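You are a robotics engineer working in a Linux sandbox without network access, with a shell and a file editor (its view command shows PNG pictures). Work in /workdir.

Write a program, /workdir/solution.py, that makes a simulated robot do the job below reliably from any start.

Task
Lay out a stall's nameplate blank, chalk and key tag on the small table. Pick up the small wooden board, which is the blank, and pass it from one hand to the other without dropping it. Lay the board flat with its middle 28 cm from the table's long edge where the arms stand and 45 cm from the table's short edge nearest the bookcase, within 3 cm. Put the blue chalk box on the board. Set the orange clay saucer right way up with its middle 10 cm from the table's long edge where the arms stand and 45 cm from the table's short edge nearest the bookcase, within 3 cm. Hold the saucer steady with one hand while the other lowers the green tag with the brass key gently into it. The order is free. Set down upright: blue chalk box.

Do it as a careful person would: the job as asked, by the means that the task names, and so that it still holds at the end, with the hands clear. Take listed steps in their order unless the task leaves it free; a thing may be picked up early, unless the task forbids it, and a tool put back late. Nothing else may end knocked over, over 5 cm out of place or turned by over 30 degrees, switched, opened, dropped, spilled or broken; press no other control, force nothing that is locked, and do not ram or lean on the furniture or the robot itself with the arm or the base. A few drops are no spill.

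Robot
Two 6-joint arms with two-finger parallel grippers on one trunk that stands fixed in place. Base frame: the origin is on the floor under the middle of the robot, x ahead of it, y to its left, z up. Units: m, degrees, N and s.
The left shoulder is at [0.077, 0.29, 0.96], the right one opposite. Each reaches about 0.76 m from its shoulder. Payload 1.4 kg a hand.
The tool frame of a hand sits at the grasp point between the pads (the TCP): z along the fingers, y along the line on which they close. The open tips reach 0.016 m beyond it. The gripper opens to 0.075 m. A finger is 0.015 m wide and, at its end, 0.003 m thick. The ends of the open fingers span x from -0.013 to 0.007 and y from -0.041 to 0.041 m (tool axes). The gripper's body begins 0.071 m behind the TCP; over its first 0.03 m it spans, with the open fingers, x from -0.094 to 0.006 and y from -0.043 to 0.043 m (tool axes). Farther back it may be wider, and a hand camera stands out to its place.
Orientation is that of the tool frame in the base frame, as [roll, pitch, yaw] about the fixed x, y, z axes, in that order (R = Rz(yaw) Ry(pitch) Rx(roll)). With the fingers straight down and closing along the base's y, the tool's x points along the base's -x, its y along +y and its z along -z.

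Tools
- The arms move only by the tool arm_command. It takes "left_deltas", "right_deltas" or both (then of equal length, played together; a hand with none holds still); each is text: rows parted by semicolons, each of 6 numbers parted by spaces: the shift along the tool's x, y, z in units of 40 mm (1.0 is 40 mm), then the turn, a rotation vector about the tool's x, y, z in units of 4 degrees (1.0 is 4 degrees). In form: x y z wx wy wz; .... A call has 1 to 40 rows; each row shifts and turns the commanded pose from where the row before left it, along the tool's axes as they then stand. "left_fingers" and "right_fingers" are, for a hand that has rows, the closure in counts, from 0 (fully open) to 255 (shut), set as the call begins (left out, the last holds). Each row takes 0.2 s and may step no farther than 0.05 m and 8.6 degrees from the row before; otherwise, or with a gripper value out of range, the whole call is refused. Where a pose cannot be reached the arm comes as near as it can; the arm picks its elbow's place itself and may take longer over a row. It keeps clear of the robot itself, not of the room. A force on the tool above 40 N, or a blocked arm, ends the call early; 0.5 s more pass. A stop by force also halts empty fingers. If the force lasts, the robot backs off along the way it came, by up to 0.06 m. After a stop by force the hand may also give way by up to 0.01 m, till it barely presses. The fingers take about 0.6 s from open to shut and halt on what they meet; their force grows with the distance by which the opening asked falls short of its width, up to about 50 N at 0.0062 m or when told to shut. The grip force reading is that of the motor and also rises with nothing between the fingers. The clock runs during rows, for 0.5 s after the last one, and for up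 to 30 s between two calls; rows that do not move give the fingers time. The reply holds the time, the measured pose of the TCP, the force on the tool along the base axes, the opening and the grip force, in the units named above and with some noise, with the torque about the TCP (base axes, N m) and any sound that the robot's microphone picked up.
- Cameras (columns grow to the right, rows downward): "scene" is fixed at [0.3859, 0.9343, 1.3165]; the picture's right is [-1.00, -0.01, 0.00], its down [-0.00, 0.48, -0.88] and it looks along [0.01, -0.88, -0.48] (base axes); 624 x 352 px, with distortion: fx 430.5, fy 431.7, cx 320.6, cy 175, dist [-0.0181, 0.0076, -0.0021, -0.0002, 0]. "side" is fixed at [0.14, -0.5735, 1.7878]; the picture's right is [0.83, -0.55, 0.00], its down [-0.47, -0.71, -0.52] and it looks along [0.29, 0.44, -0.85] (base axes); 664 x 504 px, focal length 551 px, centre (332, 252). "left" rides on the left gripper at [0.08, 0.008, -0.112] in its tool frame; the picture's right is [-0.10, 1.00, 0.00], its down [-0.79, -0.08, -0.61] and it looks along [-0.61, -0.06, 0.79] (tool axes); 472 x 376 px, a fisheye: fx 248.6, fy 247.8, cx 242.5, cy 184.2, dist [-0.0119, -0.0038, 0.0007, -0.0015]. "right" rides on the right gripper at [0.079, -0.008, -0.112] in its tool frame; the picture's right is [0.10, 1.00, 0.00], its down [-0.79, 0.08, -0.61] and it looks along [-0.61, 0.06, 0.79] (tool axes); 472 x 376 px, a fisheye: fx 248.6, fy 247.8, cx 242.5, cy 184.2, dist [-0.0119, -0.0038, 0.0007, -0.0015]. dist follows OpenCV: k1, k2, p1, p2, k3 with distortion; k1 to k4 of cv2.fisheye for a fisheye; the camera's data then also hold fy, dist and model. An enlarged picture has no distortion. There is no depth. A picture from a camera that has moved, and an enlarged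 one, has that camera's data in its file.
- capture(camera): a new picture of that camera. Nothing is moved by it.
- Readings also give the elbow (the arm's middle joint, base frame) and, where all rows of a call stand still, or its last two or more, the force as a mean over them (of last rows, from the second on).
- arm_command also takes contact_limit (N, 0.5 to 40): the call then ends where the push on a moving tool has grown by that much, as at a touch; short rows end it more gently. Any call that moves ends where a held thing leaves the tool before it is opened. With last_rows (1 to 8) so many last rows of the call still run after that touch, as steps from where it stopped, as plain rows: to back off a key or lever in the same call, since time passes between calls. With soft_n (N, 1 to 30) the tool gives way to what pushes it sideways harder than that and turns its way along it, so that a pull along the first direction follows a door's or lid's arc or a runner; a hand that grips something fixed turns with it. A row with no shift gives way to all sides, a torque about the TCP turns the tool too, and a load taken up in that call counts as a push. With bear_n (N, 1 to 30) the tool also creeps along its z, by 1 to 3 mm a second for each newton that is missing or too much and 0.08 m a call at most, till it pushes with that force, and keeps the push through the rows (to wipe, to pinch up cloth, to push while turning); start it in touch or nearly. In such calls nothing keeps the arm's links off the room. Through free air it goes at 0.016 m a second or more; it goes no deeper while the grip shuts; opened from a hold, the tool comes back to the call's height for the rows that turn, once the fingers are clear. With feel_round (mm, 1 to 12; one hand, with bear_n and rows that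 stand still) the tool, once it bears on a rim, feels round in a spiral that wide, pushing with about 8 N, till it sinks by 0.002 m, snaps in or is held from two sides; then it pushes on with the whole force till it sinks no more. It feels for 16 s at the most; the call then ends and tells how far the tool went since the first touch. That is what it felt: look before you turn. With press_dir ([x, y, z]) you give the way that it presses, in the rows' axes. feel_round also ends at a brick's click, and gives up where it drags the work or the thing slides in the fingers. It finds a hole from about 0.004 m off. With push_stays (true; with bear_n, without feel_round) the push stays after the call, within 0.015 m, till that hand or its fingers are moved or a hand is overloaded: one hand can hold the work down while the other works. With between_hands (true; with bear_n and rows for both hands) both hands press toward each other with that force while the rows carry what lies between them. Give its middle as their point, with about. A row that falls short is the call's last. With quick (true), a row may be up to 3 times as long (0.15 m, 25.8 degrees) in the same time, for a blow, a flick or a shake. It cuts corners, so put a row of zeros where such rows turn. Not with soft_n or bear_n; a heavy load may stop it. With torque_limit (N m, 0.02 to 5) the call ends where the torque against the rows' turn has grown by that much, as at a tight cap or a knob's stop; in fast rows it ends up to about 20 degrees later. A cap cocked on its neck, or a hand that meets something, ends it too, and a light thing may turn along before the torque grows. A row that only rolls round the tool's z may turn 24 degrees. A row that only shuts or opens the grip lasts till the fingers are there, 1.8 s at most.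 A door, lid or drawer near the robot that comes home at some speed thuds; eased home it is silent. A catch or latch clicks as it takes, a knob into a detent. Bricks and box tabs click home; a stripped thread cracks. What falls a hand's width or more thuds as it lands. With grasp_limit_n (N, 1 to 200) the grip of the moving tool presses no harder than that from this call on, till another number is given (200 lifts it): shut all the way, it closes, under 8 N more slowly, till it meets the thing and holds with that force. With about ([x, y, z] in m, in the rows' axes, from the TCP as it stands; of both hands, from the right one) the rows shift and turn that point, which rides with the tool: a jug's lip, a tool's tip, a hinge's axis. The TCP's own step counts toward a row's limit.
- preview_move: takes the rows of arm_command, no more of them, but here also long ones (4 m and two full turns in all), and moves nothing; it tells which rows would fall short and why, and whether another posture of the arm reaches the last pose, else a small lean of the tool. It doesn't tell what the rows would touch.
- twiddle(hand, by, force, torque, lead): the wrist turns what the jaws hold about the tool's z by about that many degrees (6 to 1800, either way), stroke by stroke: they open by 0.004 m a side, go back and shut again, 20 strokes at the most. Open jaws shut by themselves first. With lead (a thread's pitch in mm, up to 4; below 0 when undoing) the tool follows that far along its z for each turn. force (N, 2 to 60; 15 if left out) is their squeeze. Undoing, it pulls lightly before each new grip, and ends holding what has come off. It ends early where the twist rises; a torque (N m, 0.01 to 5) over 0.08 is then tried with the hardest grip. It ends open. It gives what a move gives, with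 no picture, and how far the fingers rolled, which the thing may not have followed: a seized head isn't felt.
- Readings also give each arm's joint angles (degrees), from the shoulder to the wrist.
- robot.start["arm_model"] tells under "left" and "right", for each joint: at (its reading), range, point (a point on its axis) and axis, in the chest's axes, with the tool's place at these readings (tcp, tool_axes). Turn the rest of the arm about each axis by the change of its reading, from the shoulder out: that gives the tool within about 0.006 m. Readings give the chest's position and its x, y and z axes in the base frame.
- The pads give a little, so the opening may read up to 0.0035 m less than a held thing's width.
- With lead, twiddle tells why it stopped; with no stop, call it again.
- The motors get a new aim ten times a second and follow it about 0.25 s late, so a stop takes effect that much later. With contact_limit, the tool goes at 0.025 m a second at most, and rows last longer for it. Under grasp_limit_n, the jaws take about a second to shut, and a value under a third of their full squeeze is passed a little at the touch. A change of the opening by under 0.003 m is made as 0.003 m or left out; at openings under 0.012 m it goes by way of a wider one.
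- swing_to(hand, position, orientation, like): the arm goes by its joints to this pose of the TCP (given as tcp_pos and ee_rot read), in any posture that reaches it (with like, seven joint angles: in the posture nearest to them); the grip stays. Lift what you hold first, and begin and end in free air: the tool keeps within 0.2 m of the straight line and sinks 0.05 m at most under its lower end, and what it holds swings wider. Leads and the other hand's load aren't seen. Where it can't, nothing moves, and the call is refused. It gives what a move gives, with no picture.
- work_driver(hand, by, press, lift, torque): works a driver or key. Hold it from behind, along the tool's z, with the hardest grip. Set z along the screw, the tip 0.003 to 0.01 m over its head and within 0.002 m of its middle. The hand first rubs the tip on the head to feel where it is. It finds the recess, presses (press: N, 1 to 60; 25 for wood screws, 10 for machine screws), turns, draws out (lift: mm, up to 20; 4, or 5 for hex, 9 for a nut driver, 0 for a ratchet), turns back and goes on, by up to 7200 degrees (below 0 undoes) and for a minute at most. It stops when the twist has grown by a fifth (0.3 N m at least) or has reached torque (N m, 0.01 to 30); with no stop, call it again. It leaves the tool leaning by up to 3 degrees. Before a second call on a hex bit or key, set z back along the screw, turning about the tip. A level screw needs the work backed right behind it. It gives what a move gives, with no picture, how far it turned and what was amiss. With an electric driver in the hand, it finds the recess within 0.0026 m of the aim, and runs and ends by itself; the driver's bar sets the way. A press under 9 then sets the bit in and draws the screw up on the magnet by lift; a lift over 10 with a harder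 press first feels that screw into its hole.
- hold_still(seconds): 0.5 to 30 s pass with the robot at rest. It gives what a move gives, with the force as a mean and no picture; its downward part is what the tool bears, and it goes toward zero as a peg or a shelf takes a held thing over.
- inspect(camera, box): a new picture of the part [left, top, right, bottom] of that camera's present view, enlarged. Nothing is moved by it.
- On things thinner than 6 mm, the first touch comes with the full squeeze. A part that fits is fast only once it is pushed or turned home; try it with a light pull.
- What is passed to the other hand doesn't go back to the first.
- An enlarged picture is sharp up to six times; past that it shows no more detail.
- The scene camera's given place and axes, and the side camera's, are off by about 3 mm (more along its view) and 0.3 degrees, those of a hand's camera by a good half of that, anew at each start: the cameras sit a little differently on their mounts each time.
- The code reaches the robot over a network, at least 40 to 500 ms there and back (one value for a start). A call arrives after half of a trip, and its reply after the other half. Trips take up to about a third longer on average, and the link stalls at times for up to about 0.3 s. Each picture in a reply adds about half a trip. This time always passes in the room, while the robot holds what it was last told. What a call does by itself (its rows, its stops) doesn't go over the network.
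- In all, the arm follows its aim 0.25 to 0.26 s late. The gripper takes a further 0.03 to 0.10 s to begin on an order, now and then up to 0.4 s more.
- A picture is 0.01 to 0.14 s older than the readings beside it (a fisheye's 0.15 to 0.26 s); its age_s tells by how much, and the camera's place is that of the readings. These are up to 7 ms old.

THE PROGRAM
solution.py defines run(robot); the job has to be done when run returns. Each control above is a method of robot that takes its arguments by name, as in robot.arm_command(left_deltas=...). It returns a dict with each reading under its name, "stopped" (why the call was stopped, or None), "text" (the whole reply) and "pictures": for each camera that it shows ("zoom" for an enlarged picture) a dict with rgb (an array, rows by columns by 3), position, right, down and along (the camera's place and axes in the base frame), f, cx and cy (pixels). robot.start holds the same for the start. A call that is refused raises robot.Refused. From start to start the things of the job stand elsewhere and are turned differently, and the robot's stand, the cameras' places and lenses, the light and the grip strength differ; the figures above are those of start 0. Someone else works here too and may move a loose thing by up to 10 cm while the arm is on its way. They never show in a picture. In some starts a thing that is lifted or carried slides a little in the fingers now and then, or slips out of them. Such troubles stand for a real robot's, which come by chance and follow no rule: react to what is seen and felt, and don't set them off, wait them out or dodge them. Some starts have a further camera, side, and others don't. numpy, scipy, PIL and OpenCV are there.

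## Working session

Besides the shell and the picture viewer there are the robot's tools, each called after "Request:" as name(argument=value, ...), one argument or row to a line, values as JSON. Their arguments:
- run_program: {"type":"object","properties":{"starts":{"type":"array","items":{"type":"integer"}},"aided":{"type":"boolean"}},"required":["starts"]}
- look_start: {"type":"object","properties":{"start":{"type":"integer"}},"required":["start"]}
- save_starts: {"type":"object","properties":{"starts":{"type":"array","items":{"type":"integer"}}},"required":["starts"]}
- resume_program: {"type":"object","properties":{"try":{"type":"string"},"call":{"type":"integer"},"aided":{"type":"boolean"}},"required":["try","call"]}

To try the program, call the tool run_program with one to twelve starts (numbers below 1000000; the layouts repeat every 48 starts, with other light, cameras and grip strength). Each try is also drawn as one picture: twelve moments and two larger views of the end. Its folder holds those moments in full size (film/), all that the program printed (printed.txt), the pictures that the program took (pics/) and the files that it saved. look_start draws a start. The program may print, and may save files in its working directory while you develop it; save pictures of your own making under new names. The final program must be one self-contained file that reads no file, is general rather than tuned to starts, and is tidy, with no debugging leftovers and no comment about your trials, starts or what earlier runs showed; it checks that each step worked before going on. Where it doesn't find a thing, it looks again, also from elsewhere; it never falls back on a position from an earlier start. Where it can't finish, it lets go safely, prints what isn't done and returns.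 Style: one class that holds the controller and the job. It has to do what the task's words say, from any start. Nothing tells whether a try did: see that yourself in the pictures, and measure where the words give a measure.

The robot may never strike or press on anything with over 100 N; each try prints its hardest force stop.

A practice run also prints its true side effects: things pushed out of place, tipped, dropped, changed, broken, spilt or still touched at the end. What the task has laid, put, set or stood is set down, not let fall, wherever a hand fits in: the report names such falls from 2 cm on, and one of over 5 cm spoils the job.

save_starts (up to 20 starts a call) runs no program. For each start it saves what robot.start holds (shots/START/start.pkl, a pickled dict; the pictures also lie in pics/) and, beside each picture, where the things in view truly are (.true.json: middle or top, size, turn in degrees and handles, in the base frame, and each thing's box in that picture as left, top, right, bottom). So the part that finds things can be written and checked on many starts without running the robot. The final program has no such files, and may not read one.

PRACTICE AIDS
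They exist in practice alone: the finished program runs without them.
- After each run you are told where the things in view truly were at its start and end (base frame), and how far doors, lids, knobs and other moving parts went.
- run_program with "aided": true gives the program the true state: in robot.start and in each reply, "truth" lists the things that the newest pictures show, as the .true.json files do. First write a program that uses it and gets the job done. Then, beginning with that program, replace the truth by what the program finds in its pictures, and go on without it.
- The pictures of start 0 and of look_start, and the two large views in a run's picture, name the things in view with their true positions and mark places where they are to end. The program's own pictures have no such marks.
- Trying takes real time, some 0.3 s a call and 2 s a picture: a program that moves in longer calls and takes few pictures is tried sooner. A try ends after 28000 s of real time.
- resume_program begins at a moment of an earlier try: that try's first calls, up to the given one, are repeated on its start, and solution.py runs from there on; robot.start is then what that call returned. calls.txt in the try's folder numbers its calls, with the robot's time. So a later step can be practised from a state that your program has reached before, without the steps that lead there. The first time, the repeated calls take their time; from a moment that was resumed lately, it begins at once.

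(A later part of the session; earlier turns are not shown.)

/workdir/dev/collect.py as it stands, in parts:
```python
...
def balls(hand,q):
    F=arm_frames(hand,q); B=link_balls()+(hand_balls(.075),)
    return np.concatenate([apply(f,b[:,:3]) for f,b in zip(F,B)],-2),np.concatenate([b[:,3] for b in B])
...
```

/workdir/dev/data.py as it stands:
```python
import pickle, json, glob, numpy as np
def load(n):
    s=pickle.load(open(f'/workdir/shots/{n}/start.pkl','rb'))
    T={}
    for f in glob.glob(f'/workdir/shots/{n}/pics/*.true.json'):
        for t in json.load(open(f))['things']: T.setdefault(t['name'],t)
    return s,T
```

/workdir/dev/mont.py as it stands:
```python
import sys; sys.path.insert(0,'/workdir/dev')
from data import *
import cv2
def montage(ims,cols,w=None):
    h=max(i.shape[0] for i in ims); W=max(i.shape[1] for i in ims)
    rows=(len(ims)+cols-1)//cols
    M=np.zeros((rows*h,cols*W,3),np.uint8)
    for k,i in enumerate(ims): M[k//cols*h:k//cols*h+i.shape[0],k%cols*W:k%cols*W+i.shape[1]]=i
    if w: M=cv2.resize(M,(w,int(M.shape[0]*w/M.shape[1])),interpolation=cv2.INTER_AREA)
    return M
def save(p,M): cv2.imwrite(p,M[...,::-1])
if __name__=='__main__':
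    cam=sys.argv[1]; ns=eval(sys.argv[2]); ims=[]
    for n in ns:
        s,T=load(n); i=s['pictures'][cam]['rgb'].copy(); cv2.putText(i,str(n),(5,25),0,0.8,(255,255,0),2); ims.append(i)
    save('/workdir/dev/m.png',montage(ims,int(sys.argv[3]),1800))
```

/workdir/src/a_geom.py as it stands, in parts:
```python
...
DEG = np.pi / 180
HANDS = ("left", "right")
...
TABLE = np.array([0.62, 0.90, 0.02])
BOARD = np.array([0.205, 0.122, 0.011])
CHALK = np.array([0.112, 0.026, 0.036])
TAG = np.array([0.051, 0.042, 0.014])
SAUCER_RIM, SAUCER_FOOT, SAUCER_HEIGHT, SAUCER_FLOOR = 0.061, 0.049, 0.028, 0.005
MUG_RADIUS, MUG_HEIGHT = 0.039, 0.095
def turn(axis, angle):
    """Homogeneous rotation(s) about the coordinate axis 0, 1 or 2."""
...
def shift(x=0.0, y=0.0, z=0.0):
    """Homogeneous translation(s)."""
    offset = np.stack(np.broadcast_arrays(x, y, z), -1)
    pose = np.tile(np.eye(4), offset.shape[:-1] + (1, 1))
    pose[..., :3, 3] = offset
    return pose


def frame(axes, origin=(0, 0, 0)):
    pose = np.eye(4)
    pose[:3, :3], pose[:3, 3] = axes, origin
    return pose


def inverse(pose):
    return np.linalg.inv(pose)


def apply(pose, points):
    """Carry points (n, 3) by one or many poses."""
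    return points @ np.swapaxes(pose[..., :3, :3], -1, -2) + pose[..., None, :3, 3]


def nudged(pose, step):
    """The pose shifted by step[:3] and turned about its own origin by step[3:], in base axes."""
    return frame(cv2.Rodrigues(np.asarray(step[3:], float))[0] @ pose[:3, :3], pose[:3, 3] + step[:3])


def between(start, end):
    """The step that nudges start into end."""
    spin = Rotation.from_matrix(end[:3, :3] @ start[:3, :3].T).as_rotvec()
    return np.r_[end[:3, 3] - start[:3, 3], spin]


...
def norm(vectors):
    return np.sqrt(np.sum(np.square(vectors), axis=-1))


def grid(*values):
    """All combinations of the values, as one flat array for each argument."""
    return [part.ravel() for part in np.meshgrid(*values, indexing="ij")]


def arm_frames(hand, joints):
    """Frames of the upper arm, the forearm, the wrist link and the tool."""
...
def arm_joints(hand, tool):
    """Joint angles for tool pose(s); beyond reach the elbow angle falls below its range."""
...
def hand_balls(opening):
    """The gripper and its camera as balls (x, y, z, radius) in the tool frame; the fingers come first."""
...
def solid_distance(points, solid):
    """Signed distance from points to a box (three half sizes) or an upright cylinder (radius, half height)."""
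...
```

View /workdir/dev/m.png

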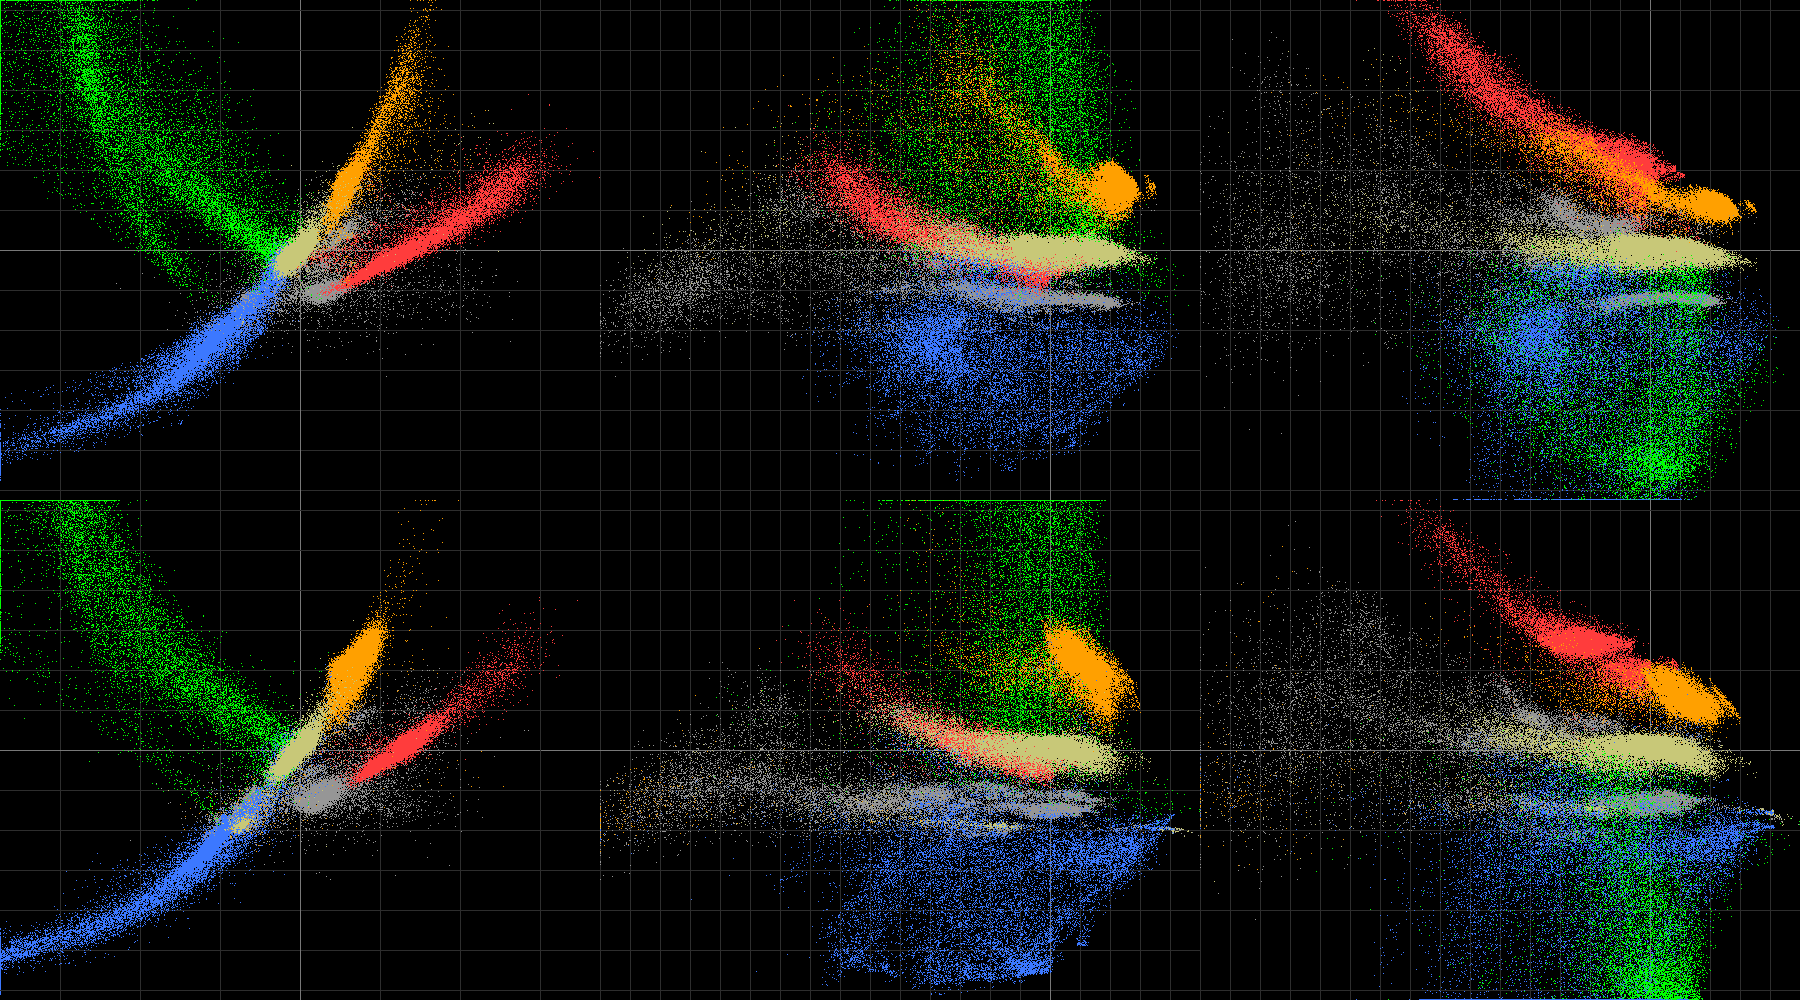

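```bash
cd /workdir; cat > src/b_optics.py <<'E'

def camera_pose(picture):
    """The camera frame (right, down, along) that a picture comes with."""
    u, _, vt = np.linalg.svd(np.array([picture["right"], picture["down"], picture["along"]], float).T)
    return frame(u @ vt, picture["position"])


def pixels(picture, points):
    """Array coordinates (column, row) of points given in the camera's frame."""
    x, y, z = np.moveaxis(points, -1, 0)
    k = picture.get("dist")
    if picture.get("model") == "fisheye":
        radius = np.hypot(x, y) + 1e-12
        angle = np.arctan2(radius, z)
        t = np.minimum(angle, 1.3) ** 2
        scale = angle * (1 + t * (k[0] + t * (k[1] + t * (k[2] + t * k[3])))) / radius
        a, b = x * scale, y * scale
    else:
        a, b = x / np.maximum(z, 1e-4), y / np.maximum(z, 1e-4)
        if k is not None:
            t = np.minimum(a * a + b * b, 1.5)
            scale = 1 + t * (k[0] + t * (k[1] + t * k[4])) + np.clip(2 * (k[2] * b + k[3] * a), -0.1, 0.1)
            a, b = a * scale + k[3] * t, b * scale + k[2] * t
    return np.stack([picture["f"] * a + picture["cx"], picture.get("fy", picture["f"]) * b + picture["cy"]], -1) - 0.5


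def sample(image, places, outside=np.nan):
    return ndimage.map_coordinates(image, [places[..., 1], places[..., 0]], order=1, cval=outside)


def ramp(value, zero, one):
    return np.clip((value - zero) / (one - zero), 0, 1)


def tints(rgb):
    """Log red over green, log green over blue and log brightness: the first two hardly change in shadow."""
    level = np.log(cv2.GaussianBlur(rgb.astype(np.float32), (0, 0), 0.8) + 4)
    return np.dstack([level[..., 0] - level[..., 1], level[..., 1] - level[..., 2], level.max(-1)])


def colour_maps(picture, wood):
    """How well each pixel matches each thing (0 to 1), judged against the tint of the table's wood."""
    red, yellow, light = np.moveaxis(tints(picture["rgb"]) - wood.astype(np.float32), -1, 0)
    hue = red - 0.33 * yellow
    lit = ramp(light, -1.7, -1.3)
    if picture.get("model") == "fisheye":
        rows, columns = np.indices(lit.shape)
        lit[np.hypot(columns - picture["cx"], rows - picture["cy"]) > picture["f"]] = np.nan
    return {
        "table": lit * ramp(np.abs(hue), 0.11, 0.04) * ramp(yellow, -0.24, -0.1) * ramp(yellow, 0.45, 0.3),
        "board": lit * ramp(yellow + 0.15 * np.minimum(light, 0), 0.08, 0.2) * ramp(hue, 0.15, 0.09)
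        * ramp(red, 0.0, 0.05),
        "saucer": lit * ramp(hue, 0.05, 0.15) * ramp(red, 0.06, 0.14),
        "tag": lit * ramp(hue, -0.1, -0.28) * ramp(yellow, -0.25, -0.1),
        "chalk": lit * ramp(red + yellow, -0.14, -0.42) * ramp(red, -0.03, -0.09),
        "blue": lit * ramp(red + yellow, -0.62, -0.85) * ramp(yellow, -0.25, -0.4),
        "mug": ramp(light, -0.7, -1.3) + 0 * lit,
    }


def body_points(kind):
    """Points whose convex hull is the thing, about its middle (the table: about the middle of its top)."""
    def ring(a, b, z, power=1.0):
        t = np.arange(32) * np.pi / 16
        c, s = np.cos(t), np.sin(t)
        return np.c_[a * np.sign(c) * np.abs(c) ** power, b * np.sign(s) * np.abs(s) ** power, np.full(32, z)]

    if kind == "saucer":
        return np.vstack([ring(SAUCER_RIM, SAUCER_RIM, 0.0125), ring(SAUCER_FOOT, SAUCER_FOOT, -SAUCER_HEIGHT / 2)])
    if kind == "mug":
        return np.vstack([ring(MUG_RADIUS, MUG_RADIUS, z) for z in (-MUG_HEIGHT / 2, MUG_HEIGHT / 2)])
    if kind == "tag":
        a, b, c = TAG / 2
        return np.vstack([ring(a * s, b * s, c * z, 0.75) for s, z in ((0.75, -1), (1, -0.3), (1, 0.3), (0.75, 1))])
    corners = np.array(list(itertools.product((-0.5, 0.5), repeat=3)))
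    if kind == "table":
        return (corners - [0, 0, 0.5]) * TABLE
    return corners * {"board": BOARD - 0.001, "chalk": CHALK}[kind]


def outline(kind, eye, count):
    """Points on a thing's silhouette seen from eye (both in its own frame), and points just ahead along it."""
    points = body_points(kind)
    along = np.array([0, 0, -1.0]) if kind == "table" else -eye / norm(eye)
    right = np.cross(np.eye(3)[np.argmin(np.abs(along))], along)
    rays = points - eye
    flat = np.c_[rays @ right, rays @ np.cross(along, right)] / np.maximum(rays @ along, 1e-3)[:, None]
    loop = points[cv2.convexHull(flat.astype(np.float32) * 1000, returnPoints=False).ravel()]
    loop = np.vstack([loop, loop[:1]])
    length = np.r_[0, np.cumsum(norm(np.diff(loop, axis=0)))]
    at = (np.arange(count) + 0.5) / count * length[-1]
    return [np.stack([np.interp(s, length, column) for column in loop.T], -1) for s in (at, at + 2e-4)]


def hidden(points, eye, balls, solids):
    """Which points lie behind one of the balls or solids, seen from eye."""
    rays = points - eye
    reach = norm(rays)[:, None]
    rays = rays / reach
    along = np.clip(rays @ (balls[:, :3] - eye).T, 0, reach)
    covered = (norm(eye + along[..., None] * rays[:, None] - balls[:, :3]) < balls[:, 3]).any(1)
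    steps = points[:, None] - np.minimum(np.geomspace(0.012, 0.8, 50), reach)[..., None] * rays[:, None]
    for solid in solids:
        covered |= (solid_distance(steps, solid) < 0.004).any(1)
    return covered


def find_edges(image, places, normals, reach):
    """Offset (pixels, outward) and strength of the clearest fall of the image along each normal."""
    window = 3 if reach < 10 else 5
    offsets = np.arange(-reach - window, reach + window + 1.0)
    profile = sample(image, places[:, None] + offsets[:, None] * normals[:, None])
    taper = np.linspace(0.6, 1.4, window) / window
    fall = np.lib.stride_tricks.sliding_window_view(profile, 2 * window + 1, 1) @ np.r_[taper, 0, -taper[::-1]]
    offsets, fall = offsets[window:-window], np.nan_to_num(fall)
    best = np.argmax(fall * (1 - 0.3 * (offsets / reach) ** 2), 1)
    strength = fall[np.arange(len(best)), best]
    weight = np.maximum(fall - 0.6 * strength[:, None], 1e-9) * (np.abs(offsets - offsets[best, None]) <= window)
    return (weight * offsets).sum(1) / weight.sum(1), np.where(np.abs(offsets[best]) < reach, strength, 0)


def fit_outlines(sightings, spread, reaches):
    """Fit parameters so that silhouettes fall on the edges in the pictures.

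    Each sighting is (view, kind, place, covered): place(x) gives the thing's pose in the camera's frame, and
    covered(points in that frame) tells which are out of sight. spread is the prior covariance of x about zero,
    reaches the search widths in pixels. Returns x, its covariance and, for each sighting, the share of its
    outline that is in sight and the share that lies on an edge.
    """
    prior = np.linalg.inv(spread)
    x, information, shares = np.zeros(len(prior)), prior, []
    for reach in reaches:
        slopes, gaps, weights, counts = [], [], [], []
        for view, kind, place, covered in sightings:
            pose = place(x)
            points, ahead = outline(kind, inverse(pose)[:3, 3], 240 if kind == "table" else 80)
            at = pixels(view, apply(pose, points))
            tangent = pixels(view, apply(pose, ahead)) - at
            normal = np.c_[tangent[:, 1], -tangent[:, 0]] / (norm(tangent)[:, None] + 1e-12)
            seen = ~np.isnan(sample(view["maps"][kind], at)) & ~covered(apply(pose, points))
            gap, strength = find_edges(view["maps"][kind], at, normal, reach)
            moved = np.array([pixels(view, apply(place(x + step), points)) for step in 1e-5 * np.eye(len(x))])
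            slopes.append((((moved - at) * normal).sum(-1) / 1e-5).T)
            gaps.append(gap)
            weights.append(ramp(strength, 0.2, 0.55) * seen)
            counts.append(seen)
        slope, gap, weight = np.vstack(slopes), np.concatenate(gaps), np.concatenate(weights)
        noise, step = 2.0 + 0.25 * reach, np.zeros(len(x))
        for width in np.geomspace(reach, max(1.2, reach / 6), 6):
            trust = weight / (1 + ((gap - slope @ step) / width) ** 2) ** 2 / noise ** 2
            information = prior + slope.T @ (trust[:, None] * slope)
            step = np.linalg.solve(information, slope.T @ (trust * gap) - prior @ x)
        x = x + step
        good = (weight > 0.3) & (np.abs(gap - slope @ step) < 3)
        parts = np.split(good, np.cumsum([len(seen) for seen in counts])[:-1])
        shares = [(seen.mean(), part.mean()) for seen, part in zip(counts, parts)]
    return x, np.linalg.inv(information), np.array(shares)


def wood_tint(picture, area):
    """The commonest wood-like tint among the given points of the base frame."""
    at = pixels(picture, apply(inverse(camera_pose(picture)), area))
    found = np.stack([sample(layer, at) for layer in np.moveaxis(tints(picture["rgb"]), -1, 0)], -1)
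    found = found[(found[:, 2] > 3.7) & (found[:, 1] > 0.18)]
    if len(found) < 20:
        return np.array([0.18, 0.42, 4.75])
    near = norm((found[::3, None, :2] - found[:, :2]) / [0.04, 0.08]) < 1
    return np.median(found[near[np.argmax(near.sum(1) * ramp(found[::3, 1], 0.15, 0.35))]], 0)

E
cat > dev/handerr.py <<'E'
import sys; sys.path.insert(0,'/workdir/dev')
from mont import *
exec(open('/workdir/src/a_geom.py').read()+open('/workdir/src/b_optics.py').read())
np.set_printoptions(precision=1,suppress=True,linewidth=200)
NAMES={'side table top':'table','small wooden board':'board','blue chalk box':'chalk','clay saucer':'saucer','green key fob':'tag'}
def poses(T):
    P={NAMES[k]:shift(*t.get('centre',t.get('top')))@turn(2,t['yaw']*DEG) for k,t in T.items() if k in NAMES}
    P['table']=P['table']@turn(2,-np.pi/2); P['tag']=P['tag']@shift(.003,0,-.001); P['board'][2,3]+=.0005; return P
def tool(r,h): return frame(Rotation.from_euler('xyz',r[h+'_ee_rot'],degrees=True).as_matrix(),r[h+'_tcp_pos'])
area=np.stack(grid(np.linspace(-.3,.3,30),np.linspace(-.44,.44,40),[0]),-1)
def locate(p,t,P,wood):
    v=dict(p); v['maps']=colour_maps(p,wood); mount=inverse(t)@camera_pose(p)
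    B=hand_balls(.075)[:-4]; B=np.c_[apply(inverse(mount),B[:,:3]),B[:,3]+.005]
    S=[(v,k,(lambda x,k=k: inverse(nudged(t,x)@mount)@P[k]),lambda pts: hidden(pts,np.zeros(3),B,[])) for k in P]
    x,C,sh=fit_outlines(S,np.diag([.01]*3+[.07]*3)**2,(36,24,14,8,5,5))
    im=p['rgb'].copy()
    for _,k,pl,_ in S:
        for a in pixels(p,apply(pl(x),outline(k,inverse(pl(x))[:3,3],200)[0])).round().astype(int):
            if 0<=a[0]<im.shape[1] and 0<=a[1]<im.shape[0]: im[a[1],a[0]]=(0,255,255)
    return x,C,sh,im
U=np.r_[[1000]*3,[1/DEG]*3]
if __name__=='__main__':
    S,L=pickle.load(open('/workdir/runs/007_start14/log.pkl','rb')); P=poses(load(14)[1]); ims=[]; out=[]
    for l in L:
        h=l['h']; p=l['pic']['pictures'][h]; t=tool(l['r2'],h)
        x,C,sh,im=locate(p,t,P,wood_tint(S['pictures'][h],apply(P['table'],area))); ims.append(im); q=arm_joints(h,t)
        print(h[0],(q/DEG).round().astype(int),x*U,'sd',(np.sqrt(np.diag(C))*U)[[0,1,2,5]],'dq',(arm_joints(h,nudged(t,x))-q)/DEG); out.append((14,h,t,x,C))
    save('/workdir/dev/m.png',montage(ims[::2][:12],4,1700)); pickle.dump(out,open('/workdir/dev/herr.pkl','wb'))
E
time timeout 300 python3 dev/handerr.py
```

```text
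l [-16  42  80  71   2 -78] [ 2.6 -3.   2.1 -1.  -0.8  0.9] sd [0.9 1.1 1.7 0.3] dq [ 0.1 -0.5  0.3 -0.8 -1.  -0.6]
l [-18  45  67  62  10 -68] [-1.  -1.2  1.  -0.9 -0.5  0.5] sd [1.1 1.1 2.2 0.4] dq [ 0.1 -1.1  1.7 -1.3 -0.6 -0.5]
l [-13  39 120 -68 -44  90] [-3.   0.1  3.6  0.7 -0.1  0.2] sd [4.8 2.7 2.5 0.9] dq [-0.2 -1.5  0.9  1.3  0.4  1. ]
l [-44  11  95  70   6  45] [-1.8  1.8 -1.3 -1.4 -0.4  0.7] sd [1.5 2.3 2.  0.2] dq [ 0.4 -1.5  1.9 -1.5 -0.7 -0.3]
l [-44  26 101  39  10 -31] [-2.3 -2.2 -0.1 -0.7 -0.   0.5] sd [0.7 0.7 0.9 0.2] dq [-0.3 -0.4  0.6 -0.6 -0.3 -0.8]
l [-21  57 107 -74  54  90] [-2.1 -1.7  2.4  0.3 -0.9 -0.9] sd [5.9 3.4 4.2 1.3] dq [-0.2 -0.   1.  -2.4 -0.7  0.9]
l [-24   5 109  58   2  19] [-1.3 -1.3  0.6 -1.  -0.8  0.6] sd [1.4 1.8 2.  0.2] dq [ 0.  -1.1  1.  -0.9 -0.5 -0.7]
l [-55  63  41  72 -12 -20] [-0.9  2.  -2.8 -0.5 -0.9  0.8] sd [0.7 1.2 2.  0.2] dq [-0.  -2.9  6.  -4.2  0.5 -0.8]
l [-82  48 103 -59  66  89] [ 0.8 -2.  -5.   1.2 -1.4 -1.5] sd [2.3 3.9 2.7 0.7] dq [ 0.2  1.6  0.6 -4.7 -1.6  3.8]
l [-13 -21 132  49  13 -69] [-1.1 -4.9  3.2 -0.8 -0.7  0. ] sd [1.2 2.3 2.4 0.3] dq [-0.9 -0.8 -0.   0.2 -0.3 -1.1]
l [ -8  16 134   6  15  77] [-0.1 -1.4  3.2 -1.5 -0.8 -0. ] sd [1.5 2.  1.6 0.4] dq [ 0.4 -1.3  0.6 -0.3 -1.5 -0.2]
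l [  0  74  56 -40 -46 -89] [-2.   1.3 -2.6  0.4 -0.3 -0. ] sd [6.3 3.5 5.  2.2] dq [ 0.1 -0.3  1.1 -0.6 -0.2  0.6]
l [  5  38  88  16 -12 -58] [ 1.  -3.8  3.1 -0.5 -0.2  0.5] sd [2.4 2.6 1.9 0.8] dq [-0.4 -0.3  0.1 -0.1  0.2 -1.1]
l [-42  28 104  40  22  20] [-1.3 -0.9  0.6 -1.1 -0.1  0.8] sd [0.7 1.2 1.2 0.2] dq [ 0.1 -0.6  0.4 -0.3 -0.7 -0.8]
l [-16  13  92  76   1 -15] [-1.8 -2.5  1.8 -0.8 -1.   0.4] sd [1.5 1.7 1.3 0.2] dq [-0.2 -1.3  1.1 -0.9 -0.5 -0.6]
r [ 26  30  68  68 -10  72] [-4.2  1.9  4.9  3.  -2.3 -0.9] sd [1.6 1.7 1.6 0.3] dq [-0.1 -4.4  6.3 -5.1  1.4  1.3]
r [ 44  43  58  77 -22  74] [-6.8  8.1 -3.6  2.8 -2.  -1.8] sd [0.8 1.2 1.  0.2] dq [ 1.1 -3.3  6.3 -5.2  0.5  3.1]
r [ 23  57  76 -44 -23  90] [-11.   -3.6  12.2   1.6  -2.5   1.9] sd [3.8 3.  4.2 1. ] dq [-0.5 -2.4  4.9 -5.1  2.4  0.7]
r [ 38   3 133   4 -11  79] [-9.5  3.2  8.6  2.7 -2.  -0.3] sd [0.9 0.8 1.8 0.2] dq [ 1.4 -3.4  3.5 -2.9 -0.4  1.8]
r [ 44  32  91  54 -11 -31] [-4.4  1.7 -1.5  3.4 -1.7 -1.3] sd [1.2 1.4 1.3 0.4] dq [ 0.  -3.2  4.8 -4.9  1.2  1.4]
r [ 22  57  86 -52  67  89] [-19.4  -7.1   2.9   0.3  -2.1   1.3] sd [3.5 2.2 3.2 0.8] dq [ 0.  -3.2  6.2 -3.9  1.3 -1.3]
r [ 42  25  85  55 -14 -86] [-6.6  1.7  1.2  3.1 -1.8 -1.3] sd [1.3 1.3 1.6 0.2] dq [ 0.6 -3.2  4.6 -4.4  0.5  2.2]
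r [ 23  17  84  77  11 -64] [-1.6  4.4  1.4  2.1 -2.7 -1.4] sd [1.6 1.4 1.7 0.2] dq [ 0.3 -3.2  3.7 -4.1  0.7  1.8]
r [ 33  33 121 -64 -56  90] [-13.7  -4.2  17.7   2.6  -3.    1.8] sd [1.7 2.8 1.9 0.8] dq [-0.  -3.5  4.4 -4.   1.8  1. ]
r [  4  15  91  59  23 -87] [-3.9  1.9  6.4  1.5 -3.3 -1.1] sd [1.8 1.6 1.4 0.2] dq [-0.1 -4.1  4.8 -4.6  1.   1.5]
r [ 17   1 126  40  16  35] [-1.8  2.6  3.3  2.1 -2.6 -1.3] sd [1.  1.4 1.6 0.2] dq [-0.1 -3.4  3.3 -3.5  0.9  1.6]
r [ 34  76  38 -24   3 -90] [-15.3  -3.    6.6   1.6  -2.9   1.5] sd [4.  4.  4.3 0.8] dq [  0.1  -5.3  12.6 -10.6   1.4  -0.3]
r [24 18 95 57 -6 -4] [-2.7  6.2  0.4  2.5 -2.7 -0.8] sd [1.5 1.4 1.3 0.3] dq [ 0.5 -3.1  3.9 -4.2  0.9  1.6]
r [ 11  23  85  46 -11  59] [-3.6 -0.4  9.2  3.5 -3.   0.4] sd [3.2 1.6 1.9 0.5] dq [-1.2 -4.   4.9 -4.4  3.3 -0.1]
r [-25   7  92  81  -1 -25] [ 0.3 -3.4  0.6  0.1 -4.2 -1.6] sd [2.2 2.  2.8 0.2] dq [-1.8 -2.9  2.4 -3.3  2.  -0.2]
real	0m3.081s
user	0m3.015s
sys	0m0.235s
```

View /workdir/dev/m.png

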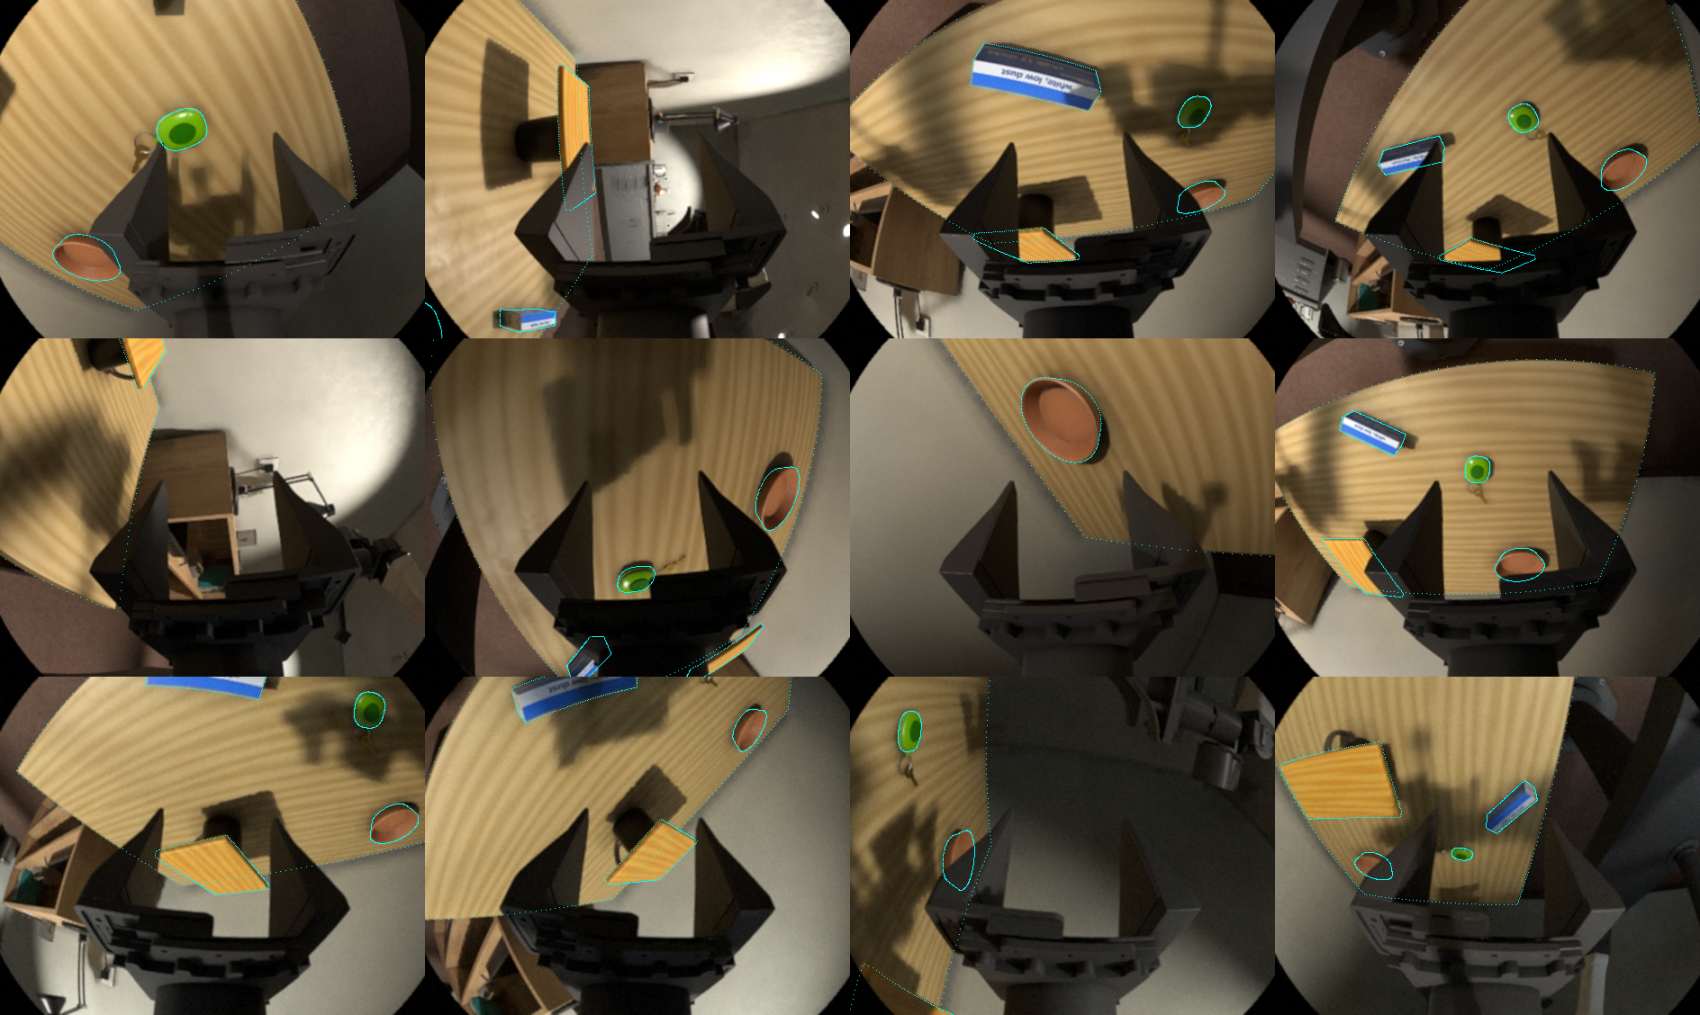

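```bash
cd /workdir; cat > dev/handerr2.py <<'E'
from handerr import *
from scipy.optimize import least_squares
D=pickle.load(open('/workdir/dev/herr.pkl','rb'))
def model(h,t,p,mode):
    q=arm_joints(h,t); d=p[:6].copy()
    F=arm_frames(h,q); e=F[0][:3,:3]@[0,1,0]; out=np.cross(e,[0,0,1]); com=apply(F[3],np.array([[-.044,0,-.13]]))[0]
    lev=np.array([(com-f[:3,3])@out for f in F[:3]])
    if 's' in mode: d[1:4]+=p[6:9]*lev
    T=arm_frames(h,q+d)[3]
    return T@nudged(np.eye(4),p[9:15]) if 'm' in mode else T
for mode in('','s','m','sm'):
  for h in HANDS:
    def res(p,raw=False):
        R=[(between(t,model(h,t,p,mode))-x,C) for _,hh,t,x,C in D if hh==h]
        if raw: return np.array([r for r,C in R])
        return np.r_[np.concatenate([np.linalg.cholesky(np.linalg.inv(C+np.diag([.0005]*3+[.001]*3)**2)).T@r for r,C in R]),p/np.array([.06]*6+[.1]*3+[.002]*3+[.004]*3)]
    s=least_squares(res,np.zeros(15)); print(mode,h,round(s.cost),s.x[:9]/DEG,s.x[9:]*U,'rms',np.sqrt((res(s.x,1)**2).mean(0))*U)
X={h:[] for h in HANDS}
for n in range(60):
    S,T=load(n); P=poses(T)
    for h in HANDS:
        t=tool(S,h); p=S['pictures'][h]; x,C,sh,im=locate(p,t,P,wood_tint(p,apply(P['table'],area))); X[h].append(np.r_[x*U,(arm_joints(h,nudged(t,x))-arm_joints(h,t))/DEG])
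for h in HANDS:
    A=np.array(X[h]); print(h,A.mean(0),A.std(0),np.abs(A).max(0)); print(np.corrcoef(A[:,6:].T))
E
cd dev; time timeout 500 python3 handerr2.py
```

```text
 left 162 [ 0.2 -0.3  0.2 -0.5 -0.7 -0.5  0.   0.   0. ] [0. 0. 0. 0. 0. 0.] rms [1.7 1.9 2.9 0.7 0.6 0.4]
 right 523 [-0.4 -2.1  3.3 -4.   1.8  1.2  0.   0.   0. ] [0. 0. 0. 0. 0. 0.] rms [6.2 2.3 4.9 0.6 0.8 0.4]
s left 95 [ 0.3 -1.6  0.3 -0.6 -0.8 -0.3  2.2  1.3  3.2] [0. 0. 0. 0. 0. 0.] rms [1.3 2.  2.5 0.6 0.6 0.4]
s right 238 [-0.3 -5.2  5.4 -4.3  1.6  1.2  5.9 -5.   4.3] [0. 0. 0. 0. 0. 0.] rms [4.8 2.8 2.7 0.6 0.8 0.4]
m left 84 [ 0.3  0.1 -0.1 -0.5 -1.  -0.3  0.  -0.  -0. ] [ 3.1  0.4 -2.7 -0.2 -0.4 -0. ] rms [1.8 2.4 2.5 0.7 0.5 0.4]
m right 327 [-0.4 -1.8  3.5 -4.6  1.7  1.1  0.   0.  -0. ] [ 1.7  0.9 -6.1  0.1 -0.3 -0. ] rms [4.6 3.6 3.3 0.6 0.6 0.5]
sm left 73 [ 0.4 -0.9 -0.  -0.5 -1.  -0.3  1.3  0.7  3.2] [ 2.4 -0.2 -0.9 -0.2 -0.3  0. ] rms [1.6 2.2 2.5 0.6 0.5 0.4]
sm right 210 [-0.3 -4.7  4.4 -4.3  1.6  1.2  5.1 -1.5 -1.1] [ 0.8 -0.  -2.2  0.2 -0.   0. ] rms [4.2 2.9 2.5 0.6 0.6 0.4]
left [ 0.4 -0.9 -0.3  0.1 -0.9  0.3 -0.3 -0.6  0.6 -0.8  0.5 -0.6] [2.2 4.4 1.7 1.5 2.2 2.3 1.1 1.9 2.  2.3 1.4 2. ] [ 5.8 10.9  5.2  5.   5.1  6.7  2.5  5.   5.4  6.3  3.7  5.5]
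[[ 1.   0.6 -0.6  0.7 -0.7  0. ]
 [ 0.6  1.  -1.   1.   0.   0.5]
 [-0.6 -1.   1.  -1.  -0.  -0.5]
 [ 0.7  1.  -1.   1.  -0.1  0.4]
 [-0.7  0.  -0.  -0.1  1.   0.1]
 [ 0.   0.5 -0.5  0.4  0.1  1. ]]
right [ 1.4  3.5 -2.7  0.2 -0.3  0.1  0.5 -0.2  0.8 -0.6  0.4  0.4] [2.2 5.2 2.5 1.4 2.  2.2 1.3 1.5 1.4 1.9 1.4 2. ] [ 5.9 17.1  8.9  3.7  4.9  5.6  3.6  4.7  5.   5.8  3.5  6.2]
[[ 1.   0.7 -0.6  0.7 -0.5  0.1]
 [ 0.7  1.  -0.9  0.9 -0.3  0.4]
 [-0.6 -0.9  1.  -0.9  0.3 -0.4]
 [ 0.7  0.9 -0.9  1.  -0.3  0.3]
 [-0.5 -0.3  0.3 -0.3  1.  -0.2]
 [ 0.1  0.4 -0.4  0.3 -0.2  1. ]]
real	0m14.975s
user	0m14.613s
sys	0m0.489s
```

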